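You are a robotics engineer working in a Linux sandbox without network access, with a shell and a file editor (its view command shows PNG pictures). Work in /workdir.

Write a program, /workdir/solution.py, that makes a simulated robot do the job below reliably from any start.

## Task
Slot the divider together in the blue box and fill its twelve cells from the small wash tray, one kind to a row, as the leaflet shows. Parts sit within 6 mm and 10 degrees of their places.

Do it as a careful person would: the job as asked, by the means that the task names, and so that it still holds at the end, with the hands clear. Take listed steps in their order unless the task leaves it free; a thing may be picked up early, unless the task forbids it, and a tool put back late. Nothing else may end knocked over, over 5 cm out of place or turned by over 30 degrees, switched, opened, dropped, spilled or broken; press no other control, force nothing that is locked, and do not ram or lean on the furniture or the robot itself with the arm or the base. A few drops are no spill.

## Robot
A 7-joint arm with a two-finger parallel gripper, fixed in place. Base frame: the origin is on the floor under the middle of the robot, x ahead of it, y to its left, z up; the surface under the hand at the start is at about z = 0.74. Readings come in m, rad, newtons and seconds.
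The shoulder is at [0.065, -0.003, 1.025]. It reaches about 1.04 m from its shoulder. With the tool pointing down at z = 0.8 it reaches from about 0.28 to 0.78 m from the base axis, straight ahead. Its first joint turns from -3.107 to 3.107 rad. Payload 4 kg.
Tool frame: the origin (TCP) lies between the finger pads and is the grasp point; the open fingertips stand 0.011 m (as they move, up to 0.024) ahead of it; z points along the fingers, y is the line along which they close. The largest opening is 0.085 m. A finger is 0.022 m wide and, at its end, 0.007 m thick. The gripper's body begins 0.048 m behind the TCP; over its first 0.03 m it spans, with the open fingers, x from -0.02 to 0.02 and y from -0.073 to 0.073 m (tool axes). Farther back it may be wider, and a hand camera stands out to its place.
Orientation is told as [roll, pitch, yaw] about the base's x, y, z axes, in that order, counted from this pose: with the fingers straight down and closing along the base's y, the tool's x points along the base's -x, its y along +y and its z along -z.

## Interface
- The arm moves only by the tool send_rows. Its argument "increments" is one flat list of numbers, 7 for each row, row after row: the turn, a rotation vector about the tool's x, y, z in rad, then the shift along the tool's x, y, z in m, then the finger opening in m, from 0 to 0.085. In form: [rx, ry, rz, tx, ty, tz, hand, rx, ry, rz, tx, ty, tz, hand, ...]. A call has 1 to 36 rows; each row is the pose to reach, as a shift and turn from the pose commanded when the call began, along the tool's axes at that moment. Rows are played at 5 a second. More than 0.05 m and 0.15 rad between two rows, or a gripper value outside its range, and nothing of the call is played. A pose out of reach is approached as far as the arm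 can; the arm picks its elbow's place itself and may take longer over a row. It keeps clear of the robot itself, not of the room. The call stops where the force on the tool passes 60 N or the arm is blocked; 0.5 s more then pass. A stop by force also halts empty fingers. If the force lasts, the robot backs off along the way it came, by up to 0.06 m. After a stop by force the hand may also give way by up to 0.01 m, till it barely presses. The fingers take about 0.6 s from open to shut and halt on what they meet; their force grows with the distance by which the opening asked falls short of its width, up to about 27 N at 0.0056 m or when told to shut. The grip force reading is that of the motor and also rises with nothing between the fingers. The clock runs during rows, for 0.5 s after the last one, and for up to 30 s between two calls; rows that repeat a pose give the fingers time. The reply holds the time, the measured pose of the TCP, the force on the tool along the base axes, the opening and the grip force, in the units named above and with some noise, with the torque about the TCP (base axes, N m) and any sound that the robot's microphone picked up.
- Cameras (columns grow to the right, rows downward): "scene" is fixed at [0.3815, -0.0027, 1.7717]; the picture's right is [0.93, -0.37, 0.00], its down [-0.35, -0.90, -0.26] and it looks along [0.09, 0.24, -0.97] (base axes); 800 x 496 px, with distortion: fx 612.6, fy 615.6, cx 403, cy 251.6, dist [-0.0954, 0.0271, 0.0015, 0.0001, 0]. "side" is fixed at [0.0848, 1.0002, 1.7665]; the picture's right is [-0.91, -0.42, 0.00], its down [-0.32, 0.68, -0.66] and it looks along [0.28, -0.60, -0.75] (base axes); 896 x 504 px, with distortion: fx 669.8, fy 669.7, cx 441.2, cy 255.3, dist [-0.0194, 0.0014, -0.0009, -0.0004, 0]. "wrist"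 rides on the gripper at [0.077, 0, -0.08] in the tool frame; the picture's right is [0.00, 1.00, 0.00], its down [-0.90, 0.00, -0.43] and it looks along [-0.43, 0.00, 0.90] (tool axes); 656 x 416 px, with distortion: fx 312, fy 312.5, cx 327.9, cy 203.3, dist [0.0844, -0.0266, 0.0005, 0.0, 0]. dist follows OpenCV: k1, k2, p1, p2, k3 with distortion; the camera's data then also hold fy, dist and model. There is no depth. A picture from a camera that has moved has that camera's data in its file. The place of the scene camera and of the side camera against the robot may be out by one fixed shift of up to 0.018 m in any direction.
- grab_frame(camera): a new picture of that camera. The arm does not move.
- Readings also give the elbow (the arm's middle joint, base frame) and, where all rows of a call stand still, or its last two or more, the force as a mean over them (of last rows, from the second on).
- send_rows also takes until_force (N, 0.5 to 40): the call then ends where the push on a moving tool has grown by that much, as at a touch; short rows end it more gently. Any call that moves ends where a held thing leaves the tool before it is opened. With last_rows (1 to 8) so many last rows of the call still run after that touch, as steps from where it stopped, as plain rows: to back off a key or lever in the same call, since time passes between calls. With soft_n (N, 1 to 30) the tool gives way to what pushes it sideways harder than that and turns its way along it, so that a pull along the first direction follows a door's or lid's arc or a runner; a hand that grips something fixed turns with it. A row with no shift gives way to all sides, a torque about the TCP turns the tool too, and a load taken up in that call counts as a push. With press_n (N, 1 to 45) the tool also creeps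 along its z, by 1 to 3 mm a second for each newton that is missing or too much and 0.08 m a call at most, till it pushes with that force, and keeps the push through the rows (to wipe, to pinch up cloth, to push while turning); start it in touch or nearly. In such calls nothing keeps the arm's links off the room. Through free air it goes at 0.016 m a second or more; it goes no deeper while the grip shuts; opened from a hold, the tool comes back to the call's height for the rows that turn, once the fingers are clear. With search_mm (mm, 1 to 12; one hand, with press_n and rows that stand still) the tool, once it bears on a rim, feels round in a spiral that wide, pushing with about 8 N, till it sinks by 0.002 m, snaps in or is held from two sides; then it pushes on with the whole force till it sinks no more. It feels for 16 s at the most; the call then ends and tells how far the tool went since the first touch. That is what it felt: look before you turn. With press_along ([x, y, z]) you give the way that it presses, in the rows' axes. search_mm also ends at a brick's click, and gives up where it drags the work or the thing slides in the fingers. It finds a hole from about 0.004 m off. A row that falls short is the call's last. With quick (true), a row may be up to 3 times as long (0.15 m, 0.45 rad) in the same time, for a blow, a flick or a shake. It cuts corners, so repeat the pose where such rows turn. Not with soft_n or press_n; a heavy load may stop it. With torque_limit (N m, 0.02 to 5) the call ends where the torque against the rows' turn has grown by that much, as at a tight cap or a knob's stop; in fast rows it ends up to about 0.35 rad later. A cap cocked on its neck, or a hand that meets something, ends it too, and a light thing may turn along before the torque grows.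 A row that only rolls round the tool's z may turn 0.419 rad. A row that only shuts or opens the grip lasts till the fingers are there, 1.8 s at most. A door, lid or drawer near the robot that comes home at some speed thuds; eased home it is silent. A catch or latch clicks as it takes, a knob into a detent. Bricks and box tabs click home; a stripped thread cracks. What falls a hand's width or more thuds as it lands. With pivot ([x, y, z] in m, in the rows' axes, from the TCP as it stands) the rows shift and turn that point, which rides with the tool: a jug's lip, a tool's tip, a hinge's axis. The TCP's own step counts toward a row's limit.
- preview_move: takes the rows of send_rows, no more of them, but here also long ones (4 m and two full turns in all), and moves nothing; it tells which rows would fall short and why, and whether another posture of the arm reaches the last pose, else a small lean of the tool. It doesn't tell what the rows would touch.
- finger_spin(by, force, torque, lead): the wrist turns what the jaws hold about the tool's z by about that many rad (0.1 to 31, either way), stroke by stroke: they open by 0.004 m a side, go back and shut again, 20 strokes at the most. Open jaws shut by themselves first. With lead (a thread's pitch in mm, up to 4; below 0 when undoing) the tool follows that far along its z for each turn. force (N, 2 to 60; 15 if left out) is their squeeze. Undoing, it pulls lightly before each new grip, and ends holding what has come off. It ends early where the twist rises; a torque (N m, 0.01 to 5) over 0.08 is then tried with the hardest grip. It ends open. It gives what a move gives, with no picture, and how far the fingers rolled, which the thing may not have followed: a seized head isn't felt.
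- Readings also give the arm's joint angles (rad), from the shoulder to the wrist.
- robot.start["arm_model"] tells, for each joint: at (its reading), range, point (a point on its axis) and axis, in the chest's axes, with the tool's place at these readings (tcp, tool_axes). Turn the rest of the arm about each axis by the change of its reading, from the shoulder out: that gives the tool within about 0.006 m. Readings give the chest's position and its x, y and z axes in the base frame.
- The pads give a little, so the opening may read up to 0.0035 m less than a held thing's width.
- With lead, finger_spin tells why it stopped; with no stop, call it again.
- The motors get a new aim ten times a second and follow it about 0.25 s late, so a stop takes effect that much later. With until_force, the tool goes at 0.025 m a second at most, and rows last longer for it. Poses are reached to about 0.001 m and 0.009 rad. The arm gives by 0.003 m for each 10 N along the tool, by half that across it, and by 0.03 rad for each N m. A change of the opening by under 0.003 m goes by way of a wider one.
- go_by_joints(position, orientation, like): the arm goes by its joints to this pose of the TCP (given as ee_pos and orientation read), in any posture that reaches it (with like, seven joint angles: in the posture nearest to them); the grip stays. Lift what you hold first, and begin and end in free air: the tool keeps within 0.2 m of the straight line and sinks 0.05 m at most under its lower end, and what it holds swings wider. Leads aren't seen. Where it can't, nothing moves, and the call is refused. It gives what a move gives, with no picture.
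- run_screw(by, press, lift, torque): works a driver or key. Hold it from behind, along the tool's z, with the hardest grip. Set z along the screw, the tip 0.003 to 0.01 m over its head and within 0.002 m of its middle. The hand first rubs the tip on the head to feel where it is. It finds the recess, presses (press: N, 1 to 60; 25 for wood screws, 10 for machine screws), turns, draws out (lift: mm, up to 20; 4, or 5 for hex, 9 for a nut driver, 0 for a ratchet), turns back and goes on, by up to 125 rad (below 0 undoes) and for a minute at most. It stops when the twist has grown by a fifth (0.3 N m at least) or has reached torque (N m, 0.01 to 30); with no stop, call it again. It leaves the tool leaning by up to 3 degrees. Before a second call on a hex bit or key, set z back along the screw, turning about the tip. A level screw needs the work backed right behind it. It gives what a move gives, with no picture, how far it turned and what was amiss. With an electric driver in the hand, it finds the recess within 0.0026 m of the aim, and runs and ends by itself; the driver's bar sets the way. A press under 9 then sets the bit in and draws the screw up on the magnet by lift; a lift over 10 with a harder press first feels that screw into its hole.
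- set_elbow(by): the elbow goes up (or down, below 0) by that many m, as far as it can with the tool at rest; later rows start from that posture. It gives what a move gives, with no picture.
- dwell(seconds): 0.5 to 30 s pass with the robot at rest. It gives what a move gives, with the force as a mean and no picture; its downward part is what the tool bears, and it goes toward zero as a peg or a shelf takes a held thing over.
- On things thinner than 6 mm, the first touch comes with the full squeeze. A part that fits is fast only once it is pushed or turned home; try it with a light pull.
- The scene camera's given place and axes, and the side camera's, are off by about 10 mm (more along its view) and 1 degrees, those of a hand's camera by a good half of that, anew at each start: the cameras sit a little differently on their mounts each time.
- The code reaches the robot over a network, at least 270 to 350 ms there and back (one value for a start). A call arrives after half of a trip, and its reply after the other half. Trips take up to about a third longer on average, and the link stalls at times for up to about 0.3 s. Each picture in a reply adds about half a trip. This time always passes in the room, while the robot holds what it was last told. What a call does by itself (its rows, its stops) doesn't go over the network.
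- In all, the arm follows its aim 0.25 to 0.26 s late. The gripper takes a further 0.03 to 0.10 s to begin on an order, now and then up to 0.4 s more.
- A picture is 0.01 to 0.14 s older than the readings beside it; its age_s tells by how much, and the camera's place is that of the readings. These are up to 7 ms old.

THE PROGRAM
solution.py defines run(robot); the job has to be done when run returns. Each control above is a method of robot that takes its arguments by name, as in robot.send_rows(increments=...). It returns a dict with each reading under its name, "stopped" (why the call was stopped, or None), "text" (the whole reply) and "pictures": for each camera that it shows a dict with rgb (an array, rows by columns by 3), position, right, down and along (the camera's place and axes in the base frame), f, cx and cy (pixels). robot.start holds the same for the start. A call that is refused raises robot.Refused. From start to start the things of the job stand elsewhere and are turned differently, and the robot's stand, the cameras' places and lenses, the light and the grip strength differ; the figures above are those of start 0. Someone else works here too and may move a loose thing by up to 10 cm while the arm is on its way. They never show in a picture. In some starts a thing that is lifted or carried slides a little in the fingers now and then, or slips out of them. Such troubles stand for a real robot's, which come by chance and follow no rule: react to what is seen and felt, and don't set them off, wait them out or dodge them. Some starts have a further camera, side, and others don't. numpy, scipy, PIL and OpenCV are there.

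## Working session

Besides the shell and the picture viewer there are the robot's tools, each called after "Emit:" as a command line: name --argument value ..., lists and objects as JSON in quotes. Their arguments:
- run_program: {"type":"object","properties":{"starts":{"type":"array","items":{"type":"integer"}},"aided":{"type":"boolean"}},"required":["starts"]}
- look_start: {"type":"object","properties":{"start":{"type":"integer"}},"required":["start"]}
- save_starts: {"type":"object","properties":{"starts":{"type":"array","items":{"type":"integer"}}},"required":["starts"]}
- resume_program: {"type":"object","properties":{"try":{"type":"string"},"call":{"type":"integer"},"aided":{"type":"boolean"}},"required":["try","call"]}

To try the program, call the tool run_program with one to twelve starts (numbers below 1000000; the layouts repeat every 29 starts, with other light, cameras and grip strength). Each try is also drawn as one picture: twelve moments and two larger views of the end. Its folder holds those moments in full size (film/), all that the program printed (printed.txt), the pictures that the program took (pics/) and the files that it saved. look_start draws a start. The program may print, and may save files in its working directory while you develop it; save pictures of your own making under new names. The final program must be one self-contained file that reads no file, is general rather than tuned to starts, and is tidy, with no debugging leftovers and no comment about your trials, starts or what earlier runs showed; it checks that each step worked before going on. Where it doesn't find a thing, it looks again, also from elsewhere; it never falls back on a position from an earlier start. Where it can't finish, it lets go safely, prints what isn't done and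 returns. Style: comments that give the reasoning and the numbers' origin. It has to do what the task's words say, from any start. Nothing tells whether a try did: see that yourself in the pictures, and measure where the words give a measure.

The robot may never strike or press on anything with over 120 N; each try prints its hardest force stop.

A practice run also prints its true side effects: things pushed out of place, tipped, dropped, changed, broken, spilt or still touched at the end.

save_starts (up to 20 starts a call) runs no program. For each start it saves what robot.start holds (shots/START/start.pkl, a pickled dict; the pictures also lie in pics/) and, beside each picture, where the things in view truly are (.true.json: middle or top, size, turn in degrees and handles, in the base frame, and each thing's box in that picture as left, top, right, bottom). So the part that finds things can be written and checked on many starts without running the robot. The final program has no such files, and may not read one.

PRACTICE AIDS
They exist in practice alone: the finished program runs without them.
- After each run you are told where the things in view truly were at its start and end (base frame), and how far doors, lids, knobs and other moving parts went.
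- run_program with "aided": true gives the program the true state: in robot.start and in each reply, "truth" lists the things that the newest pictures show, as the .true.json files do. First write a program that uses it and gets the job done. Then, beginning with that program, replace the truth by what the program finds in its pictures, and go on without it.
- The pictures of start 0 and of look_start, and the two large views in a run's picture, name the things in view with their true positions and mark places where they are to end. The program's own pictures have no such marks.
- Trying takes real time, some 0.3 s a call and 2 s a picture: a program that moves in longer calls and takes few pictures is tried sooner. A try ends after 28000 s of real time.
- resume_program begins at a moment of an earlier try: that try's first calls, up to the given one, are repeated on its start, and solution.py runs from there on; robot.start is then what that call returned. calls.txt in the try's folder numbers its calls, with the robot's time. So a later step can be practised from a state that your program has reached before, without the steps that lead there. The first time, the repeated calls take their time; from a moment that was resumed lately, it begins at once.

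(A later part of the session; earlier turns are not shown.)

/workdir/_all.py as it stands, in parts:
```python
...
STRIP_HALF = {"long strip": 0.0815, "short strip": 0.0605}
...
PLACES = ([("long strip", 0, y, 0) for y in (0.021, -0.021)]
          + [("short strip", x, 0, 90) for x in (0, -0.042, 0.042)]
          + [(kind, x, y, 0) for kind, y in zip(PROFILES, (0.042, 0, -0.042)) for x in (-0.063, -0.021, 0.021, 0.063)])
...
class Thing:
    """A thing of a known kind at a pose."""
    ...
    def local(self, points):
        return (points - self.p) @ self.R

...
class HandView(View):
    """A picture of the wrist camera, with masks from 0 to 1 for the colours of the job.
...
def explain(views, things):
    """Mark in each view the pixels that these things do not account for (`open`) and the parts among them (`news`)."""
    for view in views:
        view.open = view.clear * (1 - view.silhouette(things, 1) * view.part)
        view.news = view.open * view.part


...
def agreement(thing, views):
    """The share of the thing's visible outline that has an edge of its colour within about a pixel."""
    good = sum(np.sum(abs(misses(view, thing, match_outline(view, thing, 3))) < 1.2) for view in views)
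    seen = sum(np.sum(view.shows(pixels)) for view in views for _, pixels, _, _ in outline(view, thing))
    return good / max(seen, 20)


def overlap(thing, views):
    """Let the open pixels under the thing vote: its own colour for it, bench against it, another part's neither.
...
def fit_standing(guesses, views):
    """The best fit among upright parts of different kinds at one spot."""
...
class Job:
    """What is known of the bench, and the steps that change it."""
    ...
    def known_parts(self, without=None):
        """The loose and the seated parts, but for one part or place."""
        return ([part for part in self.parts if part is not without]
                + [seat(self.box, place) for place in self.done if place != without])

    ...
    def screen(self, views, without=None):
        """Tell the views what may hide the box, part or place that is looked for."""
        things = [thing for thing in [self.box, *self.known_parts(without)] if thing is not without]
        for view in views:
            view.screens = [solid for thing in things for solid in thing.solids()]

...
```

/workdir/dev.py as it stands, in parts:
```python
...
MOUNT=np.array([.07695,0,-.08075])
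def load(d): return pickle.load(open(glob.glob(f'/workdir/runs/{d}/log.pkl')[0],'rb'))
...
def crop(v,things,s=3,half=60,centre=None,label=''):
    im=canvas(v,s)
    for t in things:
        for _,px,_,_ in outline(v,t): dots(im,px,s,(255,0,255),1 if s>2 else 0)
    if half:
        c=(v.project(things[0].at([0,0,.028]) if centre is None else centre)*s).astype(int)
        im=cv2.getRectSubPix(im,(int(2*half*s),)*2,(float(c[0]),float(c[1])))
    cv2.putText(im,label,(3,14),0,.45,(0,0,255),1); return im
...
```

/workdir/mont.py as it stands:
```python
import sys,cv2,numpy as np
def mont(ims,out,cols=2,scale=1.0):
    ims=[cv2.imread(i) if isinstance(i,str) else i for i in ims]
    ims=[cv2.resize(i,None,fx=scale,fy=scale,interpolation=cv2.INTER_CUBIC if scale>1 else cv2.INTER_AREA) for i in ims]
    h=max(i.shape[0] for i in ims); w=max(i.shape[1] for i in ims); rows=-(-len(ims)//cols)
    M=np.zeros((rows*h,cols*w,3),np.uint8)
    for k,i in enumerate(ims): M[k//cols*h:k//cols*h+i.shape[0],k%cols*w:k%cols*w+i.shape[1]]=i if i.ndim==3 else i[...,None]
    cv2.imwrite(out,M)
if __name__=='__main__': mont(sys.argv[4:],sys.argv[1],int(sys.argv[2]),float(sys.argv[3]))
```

View /workdir/runs/037_start2022/film.png

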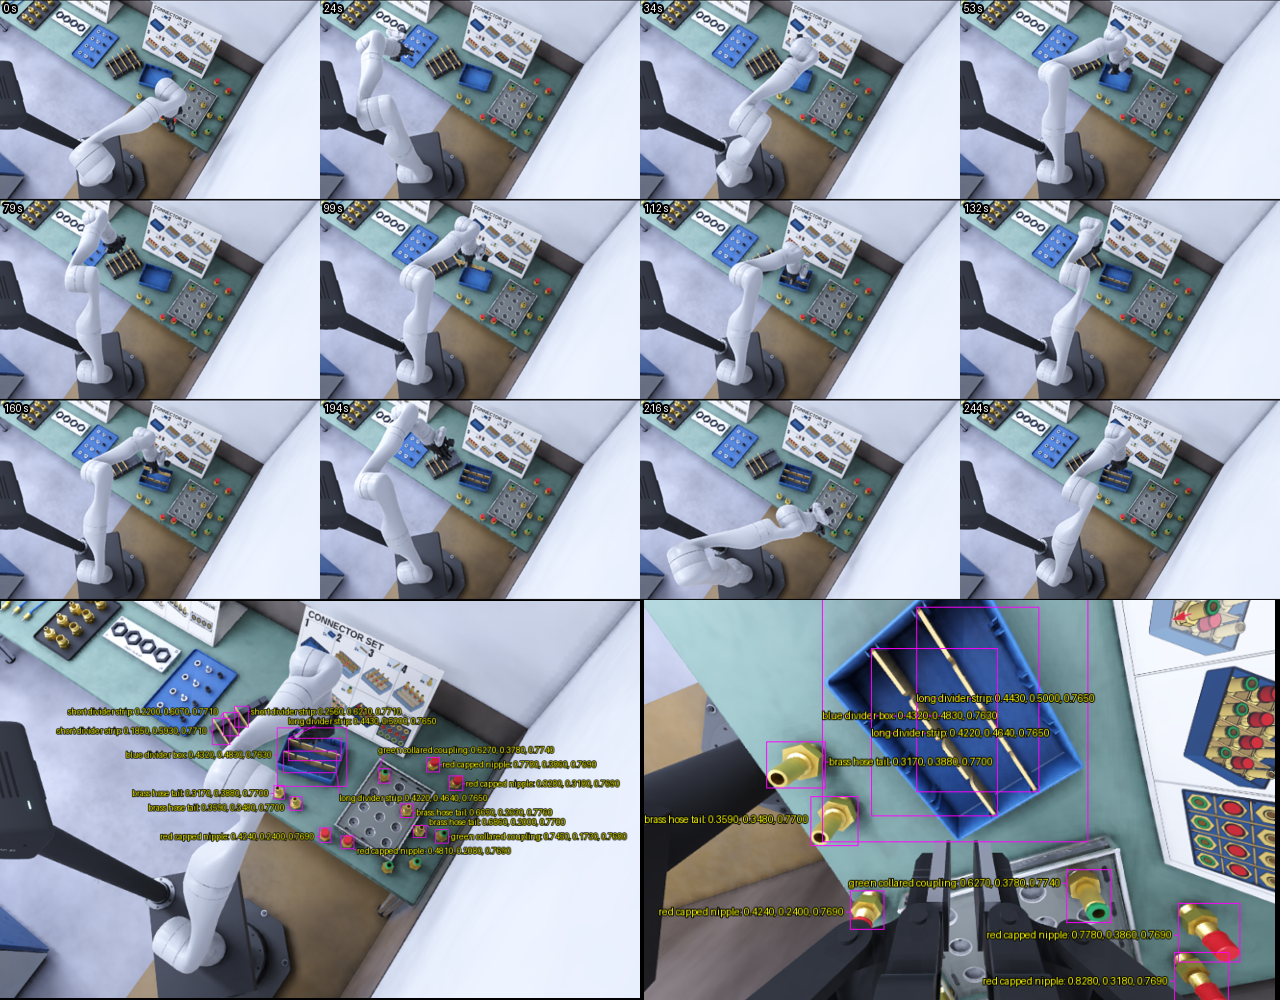

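```bash
cd /workdir && cat src/f_find.py; cat dev.py
```

```text
# ======================================================================================================================
# Finding things on the bench
# ======================================================================================================================

# The bench's frame has its origin at the front right corner, x to the right and y to the back. Plans of the bench
# reach to the left past the arm's reach, in cells of 2 mm: a little over a pixel of a picture from 0.42 m.
PLAN_LENGTH, BENCH_DEPTH, CELL = 1.3, 0.55, 0.002


def find_bench(view):
    """The bench is the large green patch. It is narrowest from front to back, and its back is away from the robot."""
    mask = is_bench(*(cv2.blur(c, (3, 3)) for c in view.chroma())).astype(np.uint8)
    count, labels, stats, _ = cv2.connectedComponentsWithStats(cv2.morphologyEx(mask, cv2.MORPH_OPEN, np.ones((5, 5))))
    large = (stats[:, cv2.CC_STAT_AREA] > 600) & (np.arange(count) > 0)
    rows, cols = np.nonzero(large[labels][::2, ::2])
    if not len(rows):
        return None
    points = view.on_level(np.c_[cols, rows] * 2.0, BENCH_Z)
    points = points[np.hypot(points[:, 0], points[:, 1]) < PLAN_LENGTH]
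    hull = cv2.convexHull(points[:, :2].astype(np.float32))[:, 0]
    angles = bearing(points.mean(0)) + np.arange(-90, 90, 0.25) * DEG
    depths = np.ptp(hull @ np.array([np.cos(angles), np.sin(angles)]), axis=0)
    R = about_z(angles[depths.argmin()] - np.pi / 2)
    x, y, _ = (points @ R).T
    return Thing("bench", R @ [np.percentile(x, 99.8), np.percentile(y, 0.3), BENCH_Z], R)


def plan_grid(bench, height=0.0, step=CELL):
    x, y = np.meshgrid(np.arange(-PLAN_LENGTH, 0, step), np.arange(0, BENCH_DEPTH, step))
    return bench.at(np.dstack([x, y, np.full(x.shape, height)]))


def sightings(views, points, mask, boards=()):
    """The named mask of each view at these points, left out where the view does not show a point."""
    values = []
    for view in views:
        pixels = view.project(points)
        seen = view.shows(pixels)
        for board in boards:
            eye, local = board.local(view.p), board.local(points)
            behind = local[..., 1] * eye[1] < 0
            through = eye + (local - eye) * (eye[1] / np.where(behind, eye[1] - local[..., 1], 1))[..., None]
            seen &= ~(behind & (abs(through[..., 0]) < BOARD_HALF + 0.005) & (through[..., 2] < BOARD_HEIGHT))
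        values.append(np.ma.array(sample(getattr(view, mask), pixels), mask=~seen))
    return np.ma.stack(values)


def in_print(points, boards):
    """Which points are on or behind a leaflet? The parts drawn there must not be taken for real ones."""
    printed = np.zeros(points.shape[:-1], bool)
    for board in boards:
        local = board.local(points)
        printed |= (abs(local[..., 0]) < BOARD_HALF) & (local[..., 1] > -0.011)
    return printed


def respond(plan, pattern, angles):
    """How well the pattern matches the plan, for each angle and cell."""
    turned = (ndimage.rotate(pattern, -angle / DEG, reshape=False, order=1) for angle in angles)
    return np.array([cv2.filter2D(plan.astype(np.float32), -1, t, borderType=cv2.BORDER_CONSTANT) for t in turned])


def find_boards(bench, views):
    """A leaflet's foot is an edge 42 cm long (85 cells of 5 mm), with white behind it and bench before and beside."""
    grid = plan_grid(bench, step=0.005)
    white, bare = (sightings(views, grid, mask).mean(0).filled(0) for mask in ("white", "bench"))
    pattern = np.zeros((121, 121), np.float32)
    pattern[54:66, 12:109] = -1
    pattern[60:66, 18:103] = 1
    angles = np.arange(-30, 31, 3) * DEG
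    scores = respond(white - bare, pattern / abs(pattern).sum(), angles)
    scores[:, :len(grid) // 2] = 0  # it stands behind the work
    boards = []
    while scores.max() > 0.4:  # of 1 for a whole foot; things before it hide some
        k, row, col = np.unravel_index(scores.argmax(), scores.shape)
        board = Thing("board", grid[row, col], about_z(bench.yaw + angles[k]) @ turn([-BOARD_LEAN, 0, 0]))
        boards.append(refine(board, views, freedom(0.01, 0, 0.05), (16, 8, 4)))
        scores[:, :, max(col - 80, 0):col + 80] = 0
    return boards


def spot_box(view, last_seen):
    """The (x, y, yaw) of a blue patch with the box's size and shape, or None.

    Larger things are blue too, and the picture's edge may cut them to that size. So a cut patch only counts within
    12 cm of the box as it was last seen, which is a little more than others may move it.
    """
    a, b = view.chroma()
    blue = np.clip(b, 0.0, 0.6) + np.clip(-a - 0.3, 0, 0.4) * (b > 0)  # more blue, or less red, than the bench
    mask = cv2.morphologyEx((blue * view.clear > 0.4).astype(np.uint8), cv2.MORPH_OPEN, np.ones((2, 2)))
    mask = cv2.morphologyEx(mask, cv2.MORPH_CLOSE, np.ones((15, 15)))  # bridges the strips
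    found = []
    for contour in cv2.findContours(mask, cv2.RETR_EXTERNAL, cv2.CHAIN_APPROX_NONE)[0]:
        if len(contour) > 100:
            flat = view.on_level(cv2.convexHull(contour)[:, 0], BENCH_Z + BOX_HEIGHT)[:, :2].astype(np.float32)
            centre, size, angle = cv2.minAreaRect(flat)
            misfit = np.abs(np.sort(size)[::-1] - 2 * BOX_HALF - 0.004).max()  # a wall seen from outside adds to it
            whole = (contour > 0).all() and (contour + 1 < [view.width, view.height]).all()
            near = last_seen and np.linalg.norm(centre - last_seen.p[:2]) < 0.12
            if (whole or near) and misfit < 0.018 and cv2.contourArea(flat) > 0.85 * size[0] * size[1]:
                found.append((misfit, [*centre, (angle + 90 * (size[0] < size[1])) * DEG]))
    return np.array(min(found)[1]) if found else None


def standing_guesses(bench, views, boards, box):
    """Lists of guesses for the upright parts outside the box.

    All parts stand through the heights of 38 to 46 mm, where rack and tray do not. Only a point inside a part has
    a part's colour from every side, so the mean over the views is a cut in which strips are lines and fittings dots.
    """
    grid = plan_grid(bench)
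    seen = np.ma.concatenate([sightings(views, grid + z * UP, "part", boards) for z in (0.038, 0.046)])
    plan = seen.mean(0).filled(0) * (abs(box.local(grid)[..., :2]) > BOX_HALF).any(2)
    plan[in_print(grid + 0.042 * UP, boards)] = 0

    line = np.zeros((61, 61))  # a line about as long as a short strip, with nothing 8 mm to either side
    line[[26, 30, 34], 2:-2] = np.c_[[-0.5, 1, -0.5]] / 57
    angles = np.arange(0, 180, 1.5) * DEG
    scores = respond(plan, line, angles)
    best, which = scores.max(0), scores.argmax(0)
    strips = []
    while best.max() > 0.3:  # the bars are low: every guess still has to pass a fit
        peak = np.unravel_index(best.argmax(), best.shape)
        foot, R = grid[peak] + RACK_FLOOR * UP, about_z(bench.yaw + angles[which[peak]])
        strips.append([Thing(kind, foot, R) for kind in STRIP_HALF])
        off = abs((grid - foot) @ R)
        best[(off < [0.11, 0.02, 1]).all(2)] = 0
        plan[(off < [0.11, 0.004, 1]).all(2)] *= 0.5

    best = ndimage.gaussian_filter(plan, 4) - 0.5 * ndimage.gaussian_filter(plan, 8)  # dots some 2 cm across
    peaks = (best > 0.28) & (best == ndimage.maximum_filter(best, 15))
    feet = grid[peaks][np.argsort(-best[peaks])]
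    return [[Thing(kind, foot, np.eye(3)) for kind in PROFILES] for foot in feet] + strips


def unexplained_spots(bench, views, boards):
    """Yields points up to 8 cm over the bench that look like a part from all sides, but like no part known yet."""
    grid = np.concatenate([plan_grid(bench, z, 0.005)[:, :, None] for z in np.arange(0.003, 0.08, 0.011)], 2)
    part, news = (sightings(views, grid, mask, boards) for mask in ("part", "news"))
    evidence = part.mean(0).filled(0) ** 4 * np.sqrt(news.mean(0).filled(0)) * (part.count(0) >= 2)
    evidence[in_print(grid, boards)] = 0
    best = ndimage.gaussian_filter(evidence, (2, 2, 0.5), mode="nearest")
    for _ in range(6):
        if best.max() < 0.1:
            return
        middle = grid[np.unravel_index(best.argmax(), best.shape)]
        yield middle
        best[np.linalg.norm((grid - middle)[..., :2], axis=3) < 2 * HEX_RADIUS] = 0


def find_parts(bench, views, boards, box, seated, vacant):
    """The parts for the vacant seats: first those that stand, then any that fell into a seat, then those that lie."""
    explain(views, seated)
    parts = []

    def missing():
        wanted, found = (collections.Counter(thing.kind for thing in things) for things in (vacant, parts))
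        return list(wanted - found)

    def take(guesses, fit, least):
        near = [view for view in views if view.shows(view.project([guesses[0].middle]))[0]]
        if near:
            part = fit(guesses, near)
            part.dbg = (agreement(part, near), overlap(part, near)[1])  #DBG
            if fit is not fit_standing or .35 < part.dbg[0] < .6: say('      try', fit.__name__, part.kind, part.p, part.lean / DEG, np.array(part.dbg))  #DBG
            new = all(np.linalg.norm(part.middle - other.middle) > 0.012 for other in seated + parts)
            if new and is_there(part, near, least):
                parts.append(part)
                explain(views, seated + parts)

    for guesses in standing_guesses(bench, views, boards, box):
        take(guesses, fit_standing, 0.56)
    for goal in vacant:
        kinds = [kind for kind in missing() if kind == goal.kind or {kind, goal.kind} <= set(PROFILES)]
        if kinds and overlap(goal, views)[1] > 0:
            take([Thing(kind, goal.p, goal.R) for kind in kinds], fit_near, 0.6)
    for middle in unexplained_spots(bench, views, boards) if missing() else ():
        if missing():
            take(any_way_up(missing(), middle), fit_fallen, 0.4)  # it may be half hidden by rack or tray
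    return parts


class Patch:
    """An obstacle that fills the marked cells of a plan up to a height."""

    def __init__(self, bench, mask, height):
        self.bench, self.height, self.p, self.size = bench, height, bench.p, np.inf
        self.apart = ndimage.distance_transform_edt(~mask) * CELL

    def distance(self, points):
        local = self.bench.local(points) + [PLAN_LENGTH, 0, 0]
        cell = np.clip(np.round(local[..., :2] / CELL), 0, np.array(self.apart.shape[::-1]) - 1).astype(int)
        beyond = np.linalg.norm(local[..., :2] - cell * CELL, axis=-1) - CELL
        return np.hypot(np.maximum(self.apart[cell[..., 1], cell[..., 0]], beyond),
                        np.maximum(local[..., 2] - self.height, 0))


class Clutter:
    """Whatever covers the bench and is not a known thing: chiefly rack and trays, which are about 3 cm high.

    `bulk` is all of it, `rims` its edges alone (for reaching into a tray), `room` each cell's distance from it.
    """

    def __init__(self, bench, views, things):
        self.grid = plan_grid(bench)
        known = np.zeros(self.grid.shape[:2], np.uint8)
        for thing in things:
            fill_hull(known, (bench.local(thing.corners())[:, :2] + [PLAN_LENGTH, 0]) / CELL, 1)

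        def covered(height):
            """The cells through which no view sees bare bench at this height, and those that no view shows."""
            bare = sightings(views, self.grid + height * UP, "bench").max(0)
            mask = ndimage.binary_closing(bare.filled(1) < 0.5, np.ones((4, 4)))
            mask = ndimage.binary_fill_holes(mask) & (cv2.dilate(known, np.ones((3, 3))) == 0)
            return ndimage.binary_fill_holes(ndimage.binary_opening(mask, np.ones((5, 5)))), np.ma.getmaskarray(bare)

        (low, unseen), (high, _) = covered(0.001), covered(0.024)
        self.bulk = Patch(bench, low | high, 0.032)
        self.rims = Patch(bench, high & ~ndimage.binary_erosion(high, iterations=3), 0.03)
        self.room = ndimage.distance_transform_edt(np.pad(~(low | unseen), 1))[1:-1, 1:-1] * CELL
import glob,pickle,sys,time,json
from mont import mont
_src=''.join(open(f).read() for f in sorted(glob.glob('/workdir/src/[a-w]_*.py'))+['/workdir/src/x_debug.py'])
open('/workdir/_all.py','w').write(_src)
exec(compile(_src,'/workdir/_all.py','exec'))
np.set_printoptions(precision=2,suppress=True,linewidth=200)
MOUNT=np.array([.07695,0,-.08075])
def load(d): return pickle.load(open(glob.glob(f'/workdir/runs/{d}/log.pkl')[0],'rb'))
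def view_of(r,fix=None): return HandView(list(r['pictures'].values())[0],r.get('fix',np.zeros(6)) if fix is None else fix,MOUNT,r['reading']['gripper_width'])
def views(D,tag,fix=None): return [view_of(r,fix) for r in D['log'] if r['tag'].startswith(tag)]
def canvas(v,s=1): return cv2.resize(v.rgb[...,::-1],None,fx=s,fy=s,interpolation=cv2.INTER_CUBIC)
def dots(im,px,s=1,c=(0,0,255),r=0):
    for x,y in (np.reshape(px,(-1,2))+.5)*s-.5: cv2.circle(im,(int(round(x)),int(round(y))),r,c,-1)
    return im
NAMES={'blue divider box':'box','long divider strip':'long strip','short divider strip':'short strip','brass hose tail':'hose tail','red capped nipple':'red nipple','green collared coupling':'green coupling'}
def from_truth(t): return Thing(NAMES[t['name']],[*t['centre'][:2],t['foot_top_z'][0]],about_z(t['yaw']*DEG))
def crop(v,things,s=3,half=60,centre=None,label=''):
    im=canvas(v,s)
    for t in things:
        for _,px,_,_ in outline(v,t): dots(im,px,s,(255,0,255),1 if s>2 else 0)
    if half:
        c=(v.project(things[0].at([0,0,.028]) if centre is None else centre)*s).astype(int)
        im=cv2.getRectSubPix(im,(int(2*half*s),)*2,(float(c[0]),float(c[1])))
    cv2.putText(im,label,(3,14),0,.45,(0,0,255),1); return im
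def scene(d):
    S=pickle.load(open('/workdir/store.pkl','rb'))[d]; D=load(d)
    return D,views(D,'survey',S['fix']),Thing('bench',*S['bench']),[Thing('board',*b) for b in S['boards']],Thing('box',*S['box'])
def versus(p,T):
    c=p.at([0,0,.019 if 'strip' in p.kind else PROFILES[p.kind][-1][2]/2]); t=min(T,key=lambda t:np.linalg.norm(t['centre']-c))
    if np.linalg.norm(t['centre']-c)>.025: return None,f'{p.kind:15s} unlisted at {c.round(3)} lean {p.lean/DEG:.0f}'
    e=(c-t['centre'])*1e3; dy=wrap(p.yaw-t['yaw']*DEG,np.pi if 'strip' in p.kind else np.pi/3)/DEG
    return np.r_[e,dy,NAMES[t['name']]!=p.kind],f"{p.kind:15s} {'' if NAMES[t['name']]==p.kind else 'WRONG'} {e} yaw {dy:.1f} lean {p.lean/DEG:.0f}/{t['tilt']}"
class FakeArm: pass
def job_at(D,k):
    r=D['log'][k]; j=Job.__new__(Job); T=lambda t: t and Thing(*t)
    j.bench,j.box,j.held,j.boards,j.parts,j.done,j.fix=T(r['bench']),T(r['box']),T(r['held']),[T(b) for b in r['boards']],[T(p) for p in r['parts']],set(r['done']),r['fix']
    j.arm=Arm.__new__(Arm); j.arm.note(r['reading']); j.arm.aim=(j.arm.p,j.arm.R); j.clutter=None
    S=[i for i in range(k+1) if D['log'][i]['tag'] in('survey','box')][-13:]
    j.V=[view_of(D['log'][i],j.fix) for i in S]
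    if j.parts or j.done: j.clutter=Clutter(j.bench,j.V,[j.box,*j.known_parts()])
    return j
```

```bash
cd /workdir && grep -n "sample(\|\.clear\b\|\.tint(\|view\.\(red\|green\|part\|brass\|bench\|white\|open\|news\)\|getattr(view\|respond(\|silhouette(" src/[a-w]_*.py; sed -n 1,95p src/e_things.py; sed -n 140,260p src/e_things.py
```

```text
src/d_edges.py:165:def sample(image, pixels):
src/d_edges.py:260:        self.clear = 1 - cv2.dilate(hand, np.ones((7, 7))).astype(np.float32)
src/d_edges.py:268:        return sample(self.clear, pixels) > 0.99
src/d_edges.py:270:    def silhouette(self, things, margin):
src/d_edges.py:289:        view.open = view.clear * (1 - view.silhouette(things, 1) * view.part)
src/d_edges.py:290:        view.news = view.open * view.part
src/e_things.py:52:    fall = -2 * ndimage.gaussian_filter1d(sample(view.tint(colour), grid), 2.0, axis=1, order=1, mode="nearest")
src/e_things.py:53:    clear = ndimage.minimum_filter1d(sample(view.clear, grid), 9, axis=1) > 0.99
src/e_things.py:135:        weight = view.open[window] * (1000 * np.linalg.norm(thing.p - view.p) / view.focal[0]) ** 2
src/e_things.py:137:            vote = view.part[window] + getattr(view, colour)[window] - (0.6 if thing.is_strip else 1.1)
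src/e_things.py:193:        step = np.linalg.norm(sample(image, pixels + shift + across) - sample(image, pixels + shift - across), axis=2)
src/e_things.py:262:        left, notch, right = sample(view.rgb, pixels).astype(float)
src/e_things.py:264:        total += np.sum(unlike * sample(view.clear, pixels).min(0))
src/f_find.py:46:        values.append(np.ma.array(sample(getattr(view, mask), pixels), mask=~seen))
src/f_find.py:59:def respond(plan, pattern, angles):
src/f_find.py:73:    scores = respond(white - bare, pattern / abs(pattern).sum(), angles)
src/f_find.py:92:    mask = cv2.morphologyEx((blue * view.clear > 0.4).astype(np.uint8), cv2.MORPH_OPEN, np.ones((2, 2)))
src/f_find.py:121:    scores = respond(plan, line, angles)
src/h_job.py:348:        view.clear *= 1 - view.silhouette([part], 3)


# ======================================================================================================================
# Fitting a thing to pictures
# ======================================================================================================================

Piece = collections.namedtuple("Piece", "corners pixels lengths normals colour depth")


def piece_in(view, thing, corners, colour):
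    """A convex piece of a thing as the view shows it: the corners and sides of its hull, in their order."""
    pixels = view.project(thing.at(corners))
    order = cv2.convexHull(pixels.astype(np.float32), returnPoints=False)[:, 0]
    sides = np.roll(pixels[order], -1, axis=0) - pixels[order]
    return Piece(corners[order], pixels[order], np.linalg.norm(sides, axis=1), unit(sides[:, ::-1] * [1, -1] + 1e-12),
                 colour, np.linalg.norm(thing.at(corners.mean(0)) - view.p))


def outline(view, thing, fine=True):
    """Yields the edges that the thing should show: points on it, their pixels, outward normals, the colour inside.

    A fine outline of the box is its rim alone, since its foot is rounded and lies in shade.
    """
    if thing.kind in BORDERS:
        corners, colour = BORDERS[thing.kind]
        sides = np.linspace(corners[:-1], corners[1:], 121)
        points, onward = sides[:-1].reshape(-1, 3), sides[1:].reshape(-1, 3)
        pixels = view.project(thing.at(points))
        yield points, pixels, unit(view.project(thing.at(onward)) - pixels + 1e-9)[:, ::-1] * [1, -1], colour
        return
    pieces = [piece_in(view, thing, *shape) for shape in SHAPES[thing.kind] + BORES.get(thing.kind, [])]
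    for piece in pieces:
        along = np.r_[0, np.cumsum(piece.lengths)]  # a point every 2.5 pixels, 300 at the most
        where = np.interp(np.arange(0, along[-1], max(2.5, along[-1] / 300)), along, np.arange(len(along)))
        side, share = where.astype(int), (where % 1)[:, None]
        points = piece.corners[side] * (1 - share) + np.roll(piece.corners, -1, axis=0)[side] * share
        pixels = view.project(thing.at(points))
        free = points[:, 2] > (piece.corners[:, 2].max() - 1e-4 if fine and thing.kind == "box" else -1)
        for other in pieces:  # no edge shows behind another piece, nor of brass against brass
            if other is not piece and (piece.colour == "brass" or other.depth < piece.depth):
                free &= np.einsum("nkc,kc->nk", pixels[:, None] - other.pixels, other.normals).max(1) > 1.5
        if view.screens and free.any():
            free &= ~view.screened(thing.at(points), view.screens)
        if free.any():
            yield points[free], pixels[free], piece.normals[side][free], piece.colour


def find_edges(view, colour, pixels, normals, reach):
    """Along each normal, within `reach` pixels: is there a clear fall of the colour, and where is it steepest?"""
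    steps = np.arange(-reach - 3, reach + 3.1, 0.5)  # 3 pixels (6 steps) to spare for the filter
    grid = pixels[:, None] + steps[:, None] * normals[:, None]
    fall = -2 * ndimage.gaussian_filter1d(sample(view.tint(colour), grid), 2.0, axis=1, order=1, mode="nearest")
    clear = ndimage.minimum_filter1d(sample(view.clear, grid), 9, axis=1) > 0.99
    rows, best = np.arange(len(pixels)), fall[:, 6:-6].argmax(1) + 6
    before, peak, after = (fall[rows, best + k] for k in (-1, 0, 1))
    offset = steps[best] + 0.25 * (after - before) / np.maximum(2 * peak - before - after, 1e-6)  # top of a parabola
    steep = (peak > 4) & (peak >= np.maximum(before, after))  # 4 levels a pixel is more than grain gives
    return steep & clear[rows, best] & clear[:, len(steps) // 2], pixels + offset[:, None] * normals


def match_outline(view, thing, reach):
    """Rows of: a point on the thing, the pixel where its edge was found, the edge's normal."""
    matches = [np.zeros((0, 7))]
    for points, pixels, normals, colour in outline(view, thing, fine=reach < 8):
        found, edge = find_edges(view, colour, pixels, normals, reach)
        matches.append(np.c_[points, edge, normals][found])
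    return np.vstack(matches)


def misses(view, thing, match):
    return np.sum((view.project(thing.at(match[:, :3])) - match[:, 3:5]) * match[:, 5:], 1)


def freedom(shift, rise, yaw, lean=0.0):
    """The ways in which a fit may move a thing, each as large as its error is expected to be."""
    spread = np.array([shift, shift, rise, lean, lean, yaw])
    return np.diag(spread)[spread > 0]


def refine(thing, views, free, reaches):
    """Draw the thing's outline onto the nearest edges, looking less far (pixels) in each round."""
    x = np.zeros(len(free))
    for reach in reaches:
        matches = [match_outline(view, thing.moved(x @ free), reach) for view in views]
        scale = reach / 6

        def residuals(x):
            # A Cauchy loss lets false edges go; a weak pull to the first guess holds what the edges leave open.
            guess = thing.moved(x @ free)
            miss = np.concatenate([misses(view, guess, match) for view, match in zip(views, matches)])
            return np.r_[scale * np.sign(miss) * np.sqrt(np.log1p((miss / scale) ** 2)), 0.5 * x]
        x = least_squares(residuals, x, ftol=1e-4, max_nfev=15).x
    return thing.moved(x @ free)


    return total, total / max(area, 500)


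def merit(thing, views):
    """Ranks rival fits by both their edges and the area that they account for."""
    return agreement(thing, views) * max(overlap(thing, views)[0], 1) ** 0.5


def is_there(part, views, least):
    """Edges and colours must both speak for a part.

    With two thirds of its edges found, less colour will do, and least for a strip: seen on edge, it is mostly blur.
    """
    score = agreement(part, views)
    return score > least and overlap(part, views)[1] > (0.15 if score < 0.68 else -0.25 * part.is_strip)


def climb(thing, views, steps):
    """A coarse fit: take steps (shifts and turns in the thing's axes) for as long as the overlap grows."""
    steps = np.diag(steps)[np.nonzero(steps)]
    best = overlap(thing, views)[0]
    for scale in (1, 1, 0.5, 0.25):
        for step in np.vstack([steps, -steps]) * scale:
            for _ in range(8):
                guess = thing.moved(np.r_[thing.R @ step[:3], thing.R @ step[3:]])
                score = overlap(guess, views)[0]
                if score <= best:
                    break
                thing, best = guess, score
    return thing


def hex_contrast(part, view, spins):
    """For each spin of a fitting about its axis: how much contrast lies along the visible edges of its hexagon?

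    These edges are partly brass against brass, so any change of colour counts.
    """
    radius, low, high, _ = HEXAGON
    corners = np.array([prism(radius, low, high, 6) @ about_z(-spin) for spin in spins])
    along = corners[:, [1, 2, 3, 4, 5, 0, 7, 8, 9, 10, 11, 6]] - corners
    points = np.hstack([corners + share * along for share in np.linspace(0.1, 0.9, 6)])
    along = np.tile(along, (1, 6, 1))
    sight = part.local(view.p) - points
    pixels = view.project(part.at(points))
    seen = (np.sum(np.cross(along, UP) * sight, 2) > 0) | (sight[..., 2] * (points[..., 2] - (low + high) / 2) > 0)
    seen &= view.shows(pixels)
    if seen.sum(1).min() < 4:
        return np.zeros(len(spins))
    seen[seen] = ~view.screened(part.at(points[seen]), view.screens + [s for s in part.solids() if s.half[0] < radius])
    across = 0.7 * unit(view.project(part.at(points + 0.05 * along)) - pixels)[..., ::-1] * [1, -1]
    image = cv2.GaussianBlur(view.rgb.astype(np.float32), (0, 0), 0.6)
    scores = []
    for shift in itertools.product(np.arange(-2, 2.1, 0.5), repeat=2):  # the part's place may be off by 2 pixels
        step = np.linalg.norm(sample(image, pixels + shift + across) - sample(image, pixels + shift - across), axis=2)
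        scores.append(np.sum(np.sqrt(step) * seen, 1) / np.maximum(seen.sum(1), 4))
    return np.max(scores, 0) * seen.mean()


def turn_to_hex(part, views, span=30):
    """Spin a fitting by up to `span` degrees either way until its hexagon fits."""
    spins = np.linspace(-span, span, 31) * DEG
    scores = ndimage.gaussian_filter1d(sum(hex_contrast(part, view, spins) for view in views), 0.8)
    return Thing(part.kind, part.p, part.R @ about_z(spins[np.argmax(scores - 1e-6 * abs(spins))]))


def sharpen(part, views, free, reaches):
    """A fine fit. A fitting's place and spin depend on each other, so they are fitted in turn."""
    part = refine(part, views, free, reaches)
    if part.is_strip:
        return part
    return turn_to_hex(refine(turn_to_hex(part, views), views, free, (3,)), views, 10)


def fit_standing(guesses, views):
    """The best fit among upright parts of different kinds at one spot."""
    if guesses[0].is_strip:
        fits = [refine(climb(guess, views, [0.008, 0.002, 0, 0, 0, 0]), views, freedom(0.003, 0, 0.2), (5, 3))
                for guess in guesses]
        # A short strip fits a long one in all but its ends, so the long one wins a near tie.
        return max(fits, key=lambda fit: agreement(fit, views) + 0.06 * (fit.kind == "long strip"))
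    free = freedom(0.003, 0.002, 0.1)
    fits = [refine(climb(guess, views, [0.008, 0.008, 0, 0, 0, 0]), views, free, (4, 3)) for guess in guesses]
    part = sharpen(max(fits, key=lambda fit: merit(fit, views)), views, free, (3,))
    for level in (BENCH_Z, BENCH_Z + TRAY_FLOOR):
        if abs(part.p[2] - level) < TRAY_FLOOR / 2:
            part.p[2] = level
    return part


def fit_near(guesses, views):
    """The best fit among guesses that are nearly right but may be off in any way."""
    fits = [sharpen(guess, views, freedom(0.003, 0.003, 0.1, 0.1), (8, 6, 4, 3)) for guess in guesses]
    return max(fits, key=lambda fit: merit(fit, views))


def any_way_up(kinds, middle):
    """Guesses for a fallen part. A fitting that lies on its hexagon and its top leans by about 97 degrees."""
    guesses = []
    for kind in kinds:
        leans = (0, 45, 90) if kind in STRIP_HALF else (10, 55, 97, 135, 170)
        for lean, yaw in itertools.product(leans, range(0, 360, 20)):
            R = about_z(yaw * DEG) @ turn([lean * DEG, 0, 0])
            guesses.append(Thing(kind, middle - MIDDLE * R[:, 2], R))
    return guesses


def fit_fallen(guesses, views):
    """Fit the likeliest guess of each kind and lean coarsely, and the five best of these finely."""
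    ranked = sorted(guesses, key=lambda guess: overlap(guess, views)[0])
    likeliest = {(guess.kind, round(guess.lean, 1)): guess for guess in ranked}
    fits = [climb(guess, views, [0.016, 0.006, 0.006, 0.3, 0.12, 0.12] if guess.is_strip
                  else [0.006, 0.006, 0.006, 0.25, 0.25, 0]) for guess in likeliest.values()]
    return fit_near(sorted(fits, key=lambda fit: -overlap(fit, views)[0])[:5], views)


def notch_contrast(strip, views):
    """How unlike the strip are the places of its notches? Long strips are notched from above, short from below."""
    places, start = ((-0.042, 0, 0.042), 0.021) if strip.kind == "long strip" else ((-0.021, 0.021), 0.0)
    notches = np.array([[x, 0, start + z] for x in places for z in np.arange(0.003, 0.015, 0.002)])
    total = 0.0
    for view in views:
```

```bash
cd /workdir && cat > t77.py <<'E'
from dev import *
from PIL import Image
def pic(f):
    j=json.load(open(f[:-4]+'.json')); j['rgb']=np.array(Image.open(f).convert('RGB')); return j
d='runs/037_start2022'
fix,P,box=pickle.load(open('v/2022.pkl','rb')); P=[Thing(*p) for p in P if p[0]!='long strip']
F=sorted(glob.glob(f'{d}/pics/*_wrist.png'))
j=Job.__new__(Job); j.done=set(PLACES[:2]); j.box=Thing(*box); j.fix=fix; j.parts=P
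V=[HandView(pic(f),fix,MOUNT,0.01) for f in F[-15:-13]]
ims=[]
for part in [p for p in P if p.is_strip]:
    j.screen(V,part); explain(V,j.known_parts(part))
    fit=fit_standing([Thing(kind, part.p, part.R) for kind in STRIP_HALF], V)
    print(part.p*1e3,fit.kind,part.local(fit.p)*1e3,agreement(fit,V),overlap(fit,V)[1],[agreement(fit,[v]) for v in V])
ims=[crop(v,[p for p in P if p.is_strip],2,0) for v in V]
cv2.imwrite('v/a.png',np.vstack([i[:600] for i in ims]))
E
./py t77.py
```

```text
[185.61 592.61 752.  ] short strip [-0.51 -0.28  0.  ] 0.9578947368421052 0.5703777087423596 [np.float64(0.45), np.float64(0.9761904761904762)]
[220.93 606.7  752.  ] short strip [ 0.26 -0.42  0.  ] 0.9767441860465116 0.7987620090028925 [np.float64(0.0), np.float64(0.9767441860465116)]
[255.74 620.84 752.  ] short strip [-0.03 -0.57  0.  ] 0.7194244604316546 0.7597541229573713 [np.float64(0.5294117647058824), np.float64(0.8295454545454546)]
```

View /workdir/v/a.png

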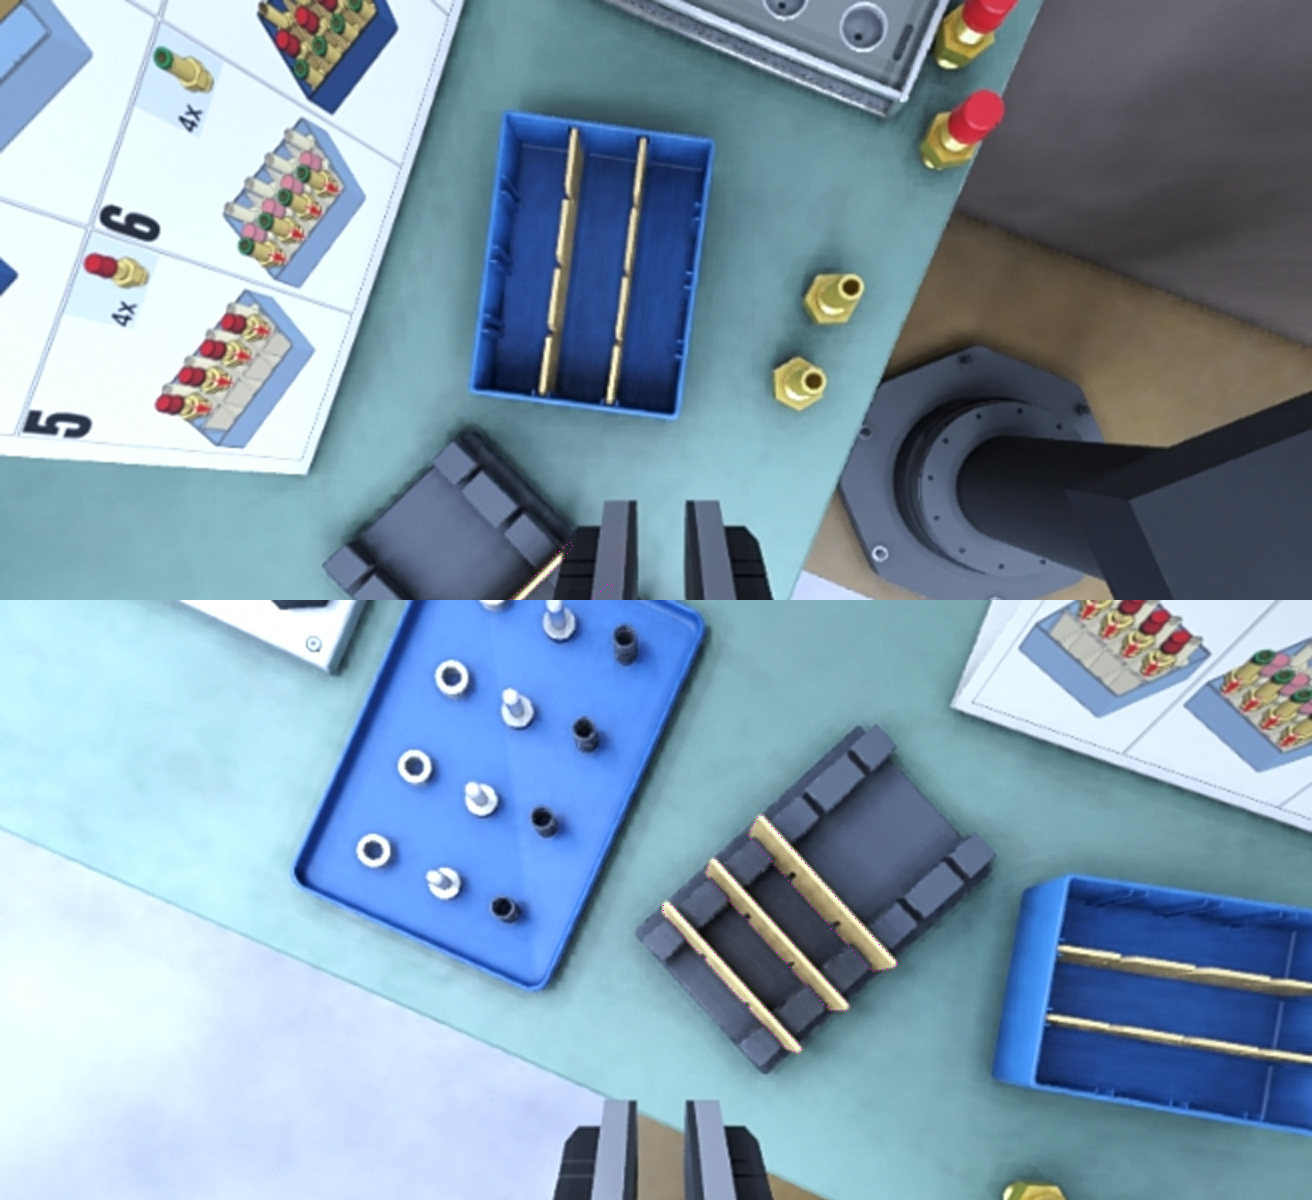

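```bash
cd /workdir && sed -i 's/F\[-15:-13\]/F[-14:-12]/' t77.py && sed -i 's/^ims=\[crop.*/ims=[crop(v,[p for p in P if p.is_strip],5,110,[p for p in P if p.is_strip][1].middle) for v in V]/; s/np.vstack(\[i\[:600\] for i in ims\])/np.hstack(ims)[150:950,100:2100]/' t77.py && ./py t77.py
```

```text
[185.61 592.61 752.  ] short strip [-0.06 -0.32  0.  ] 1.0 0.6070591813130747 [np.float64(1.0), np.float64(0.0)]
[220.93 606.7  752.  ] short strip [ 0.38 -0.45  0.  ] 0.9606299212598425 0.7787629005319913 [np.float64(0.9767441860465116), np.float64(0.926829268292683)]
[255.74 620.84 752.  ] short strip [ 0.12 -0.8   0.  ] 0.8802395209580839 0.8144349654413806 [np.float64(0.8409090909090909), np.float64(0.9240506329113924)]
```

View /workdir/v/a.png

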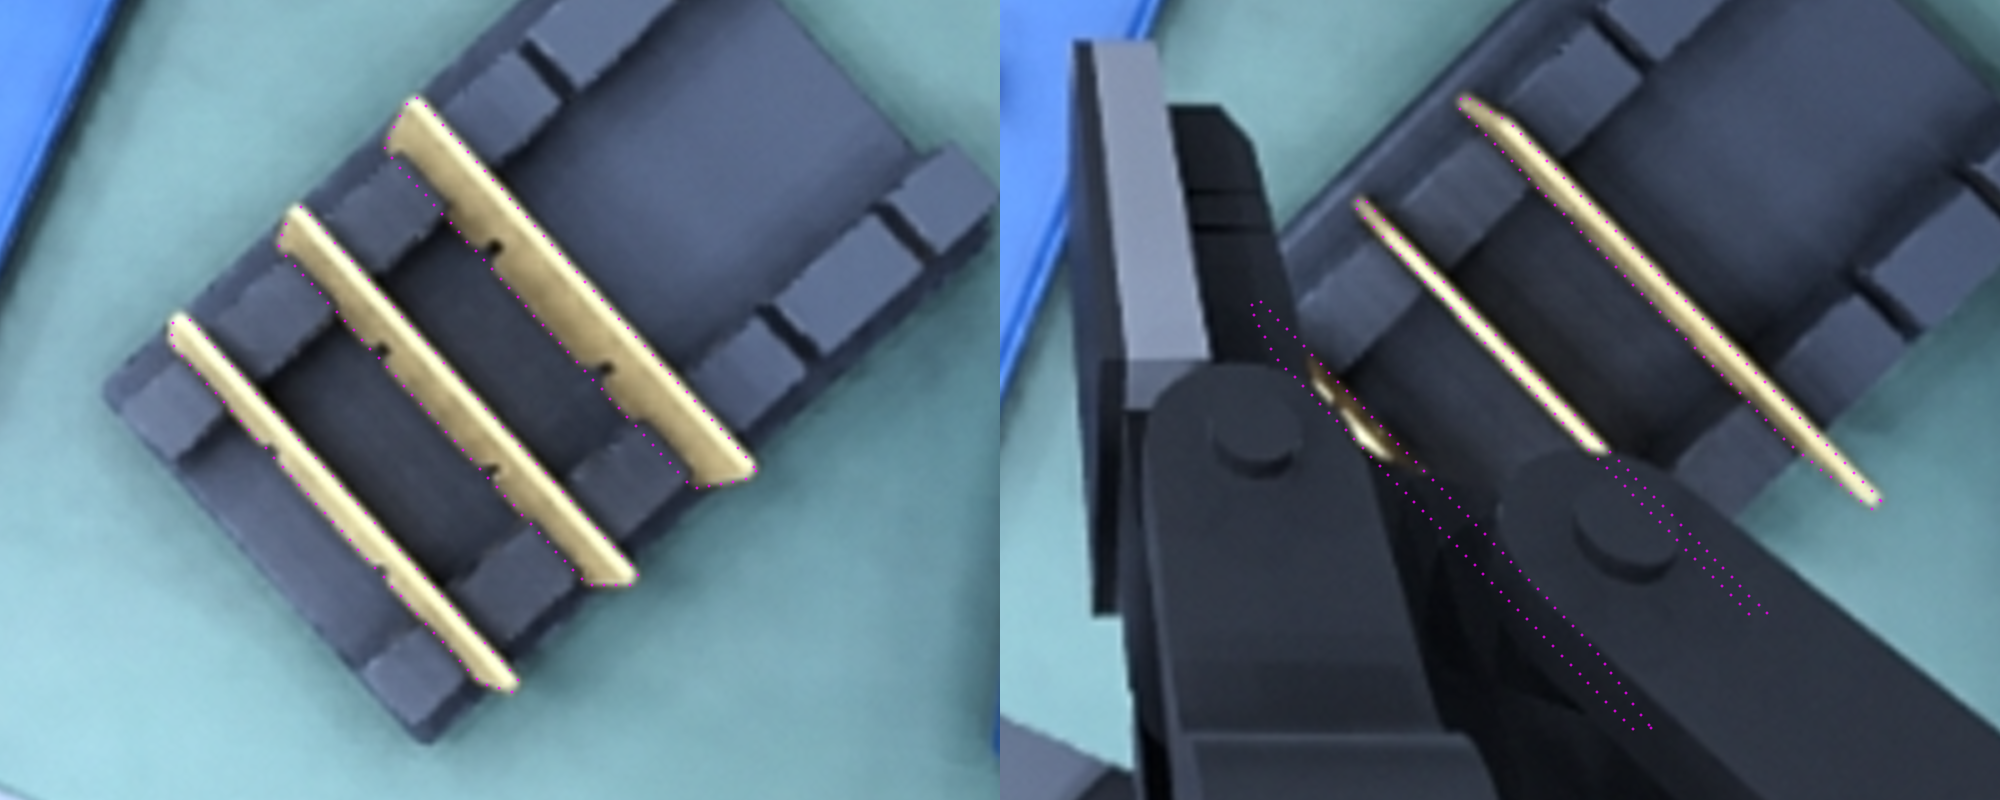

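```bash
cd /workdir && ls runs/037_start2022/pics | grep png | tr '\n' ' '; grep -c grab runs/037_start2022/calls.txt; grep grab runs/037_start2022/calls.txt | cut -d' ' -f1 | tr '\n' ' '; ./py - <<'E'
import cv2,glob,numpy as np
F=sorted(glob.glob('runs/037_start2022/pics/*_wrist.png'))[-20:]
I=[cv2.putText(cv2.resize(cv2.imread(f),(328,208)),f[-13:-10],(5,20),0,.7,(0,0,255),2) for f in F]
cv2.imwrite('v/a.png',np.vstack([np.hstack(I[k:k+4]) for k in range(0,20,4)]))
E
```

```text
000_scene.png 000_side.png 000_wrist.png 001_scene.png 009_wrist.png 012_wrist.png 014_wrist.png 017_wrist.png 021_wrist.png 023_wrist.png 026_wrist.png 028_wrist.png 031_wrist.png 033_wrist.png 037_wrist.png 040_wrist.png 044_wrist.png 047_wrist.png 049_wrist.png 060_wrist.png 073_wrist.png 076_wrist.png 078_wrist.png 089_wrist.png 092_wrist.png 094_wrist.png 107_wrist.png 110_wrist.png 112_wrist.png 117_wrist.png 119_wrist.png 121_wrist.png 124_wrist.png 127_wrist.png 129_wrist.png 132_wrist.png 134_wrist.png 136_wrist.png 138_wrist.png 141_wrist.png 143_wrist.png 145_wrist.png 147_wrist.png 150_wrist.png 41
1 8 10 12 14 17 19 21 23 25 27 30 32 35 37 39 47 57 59 61 70 72 74 85 87 89 93 95 97 99 102 104 106 108 110 112 114 116 118 120 122 
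```

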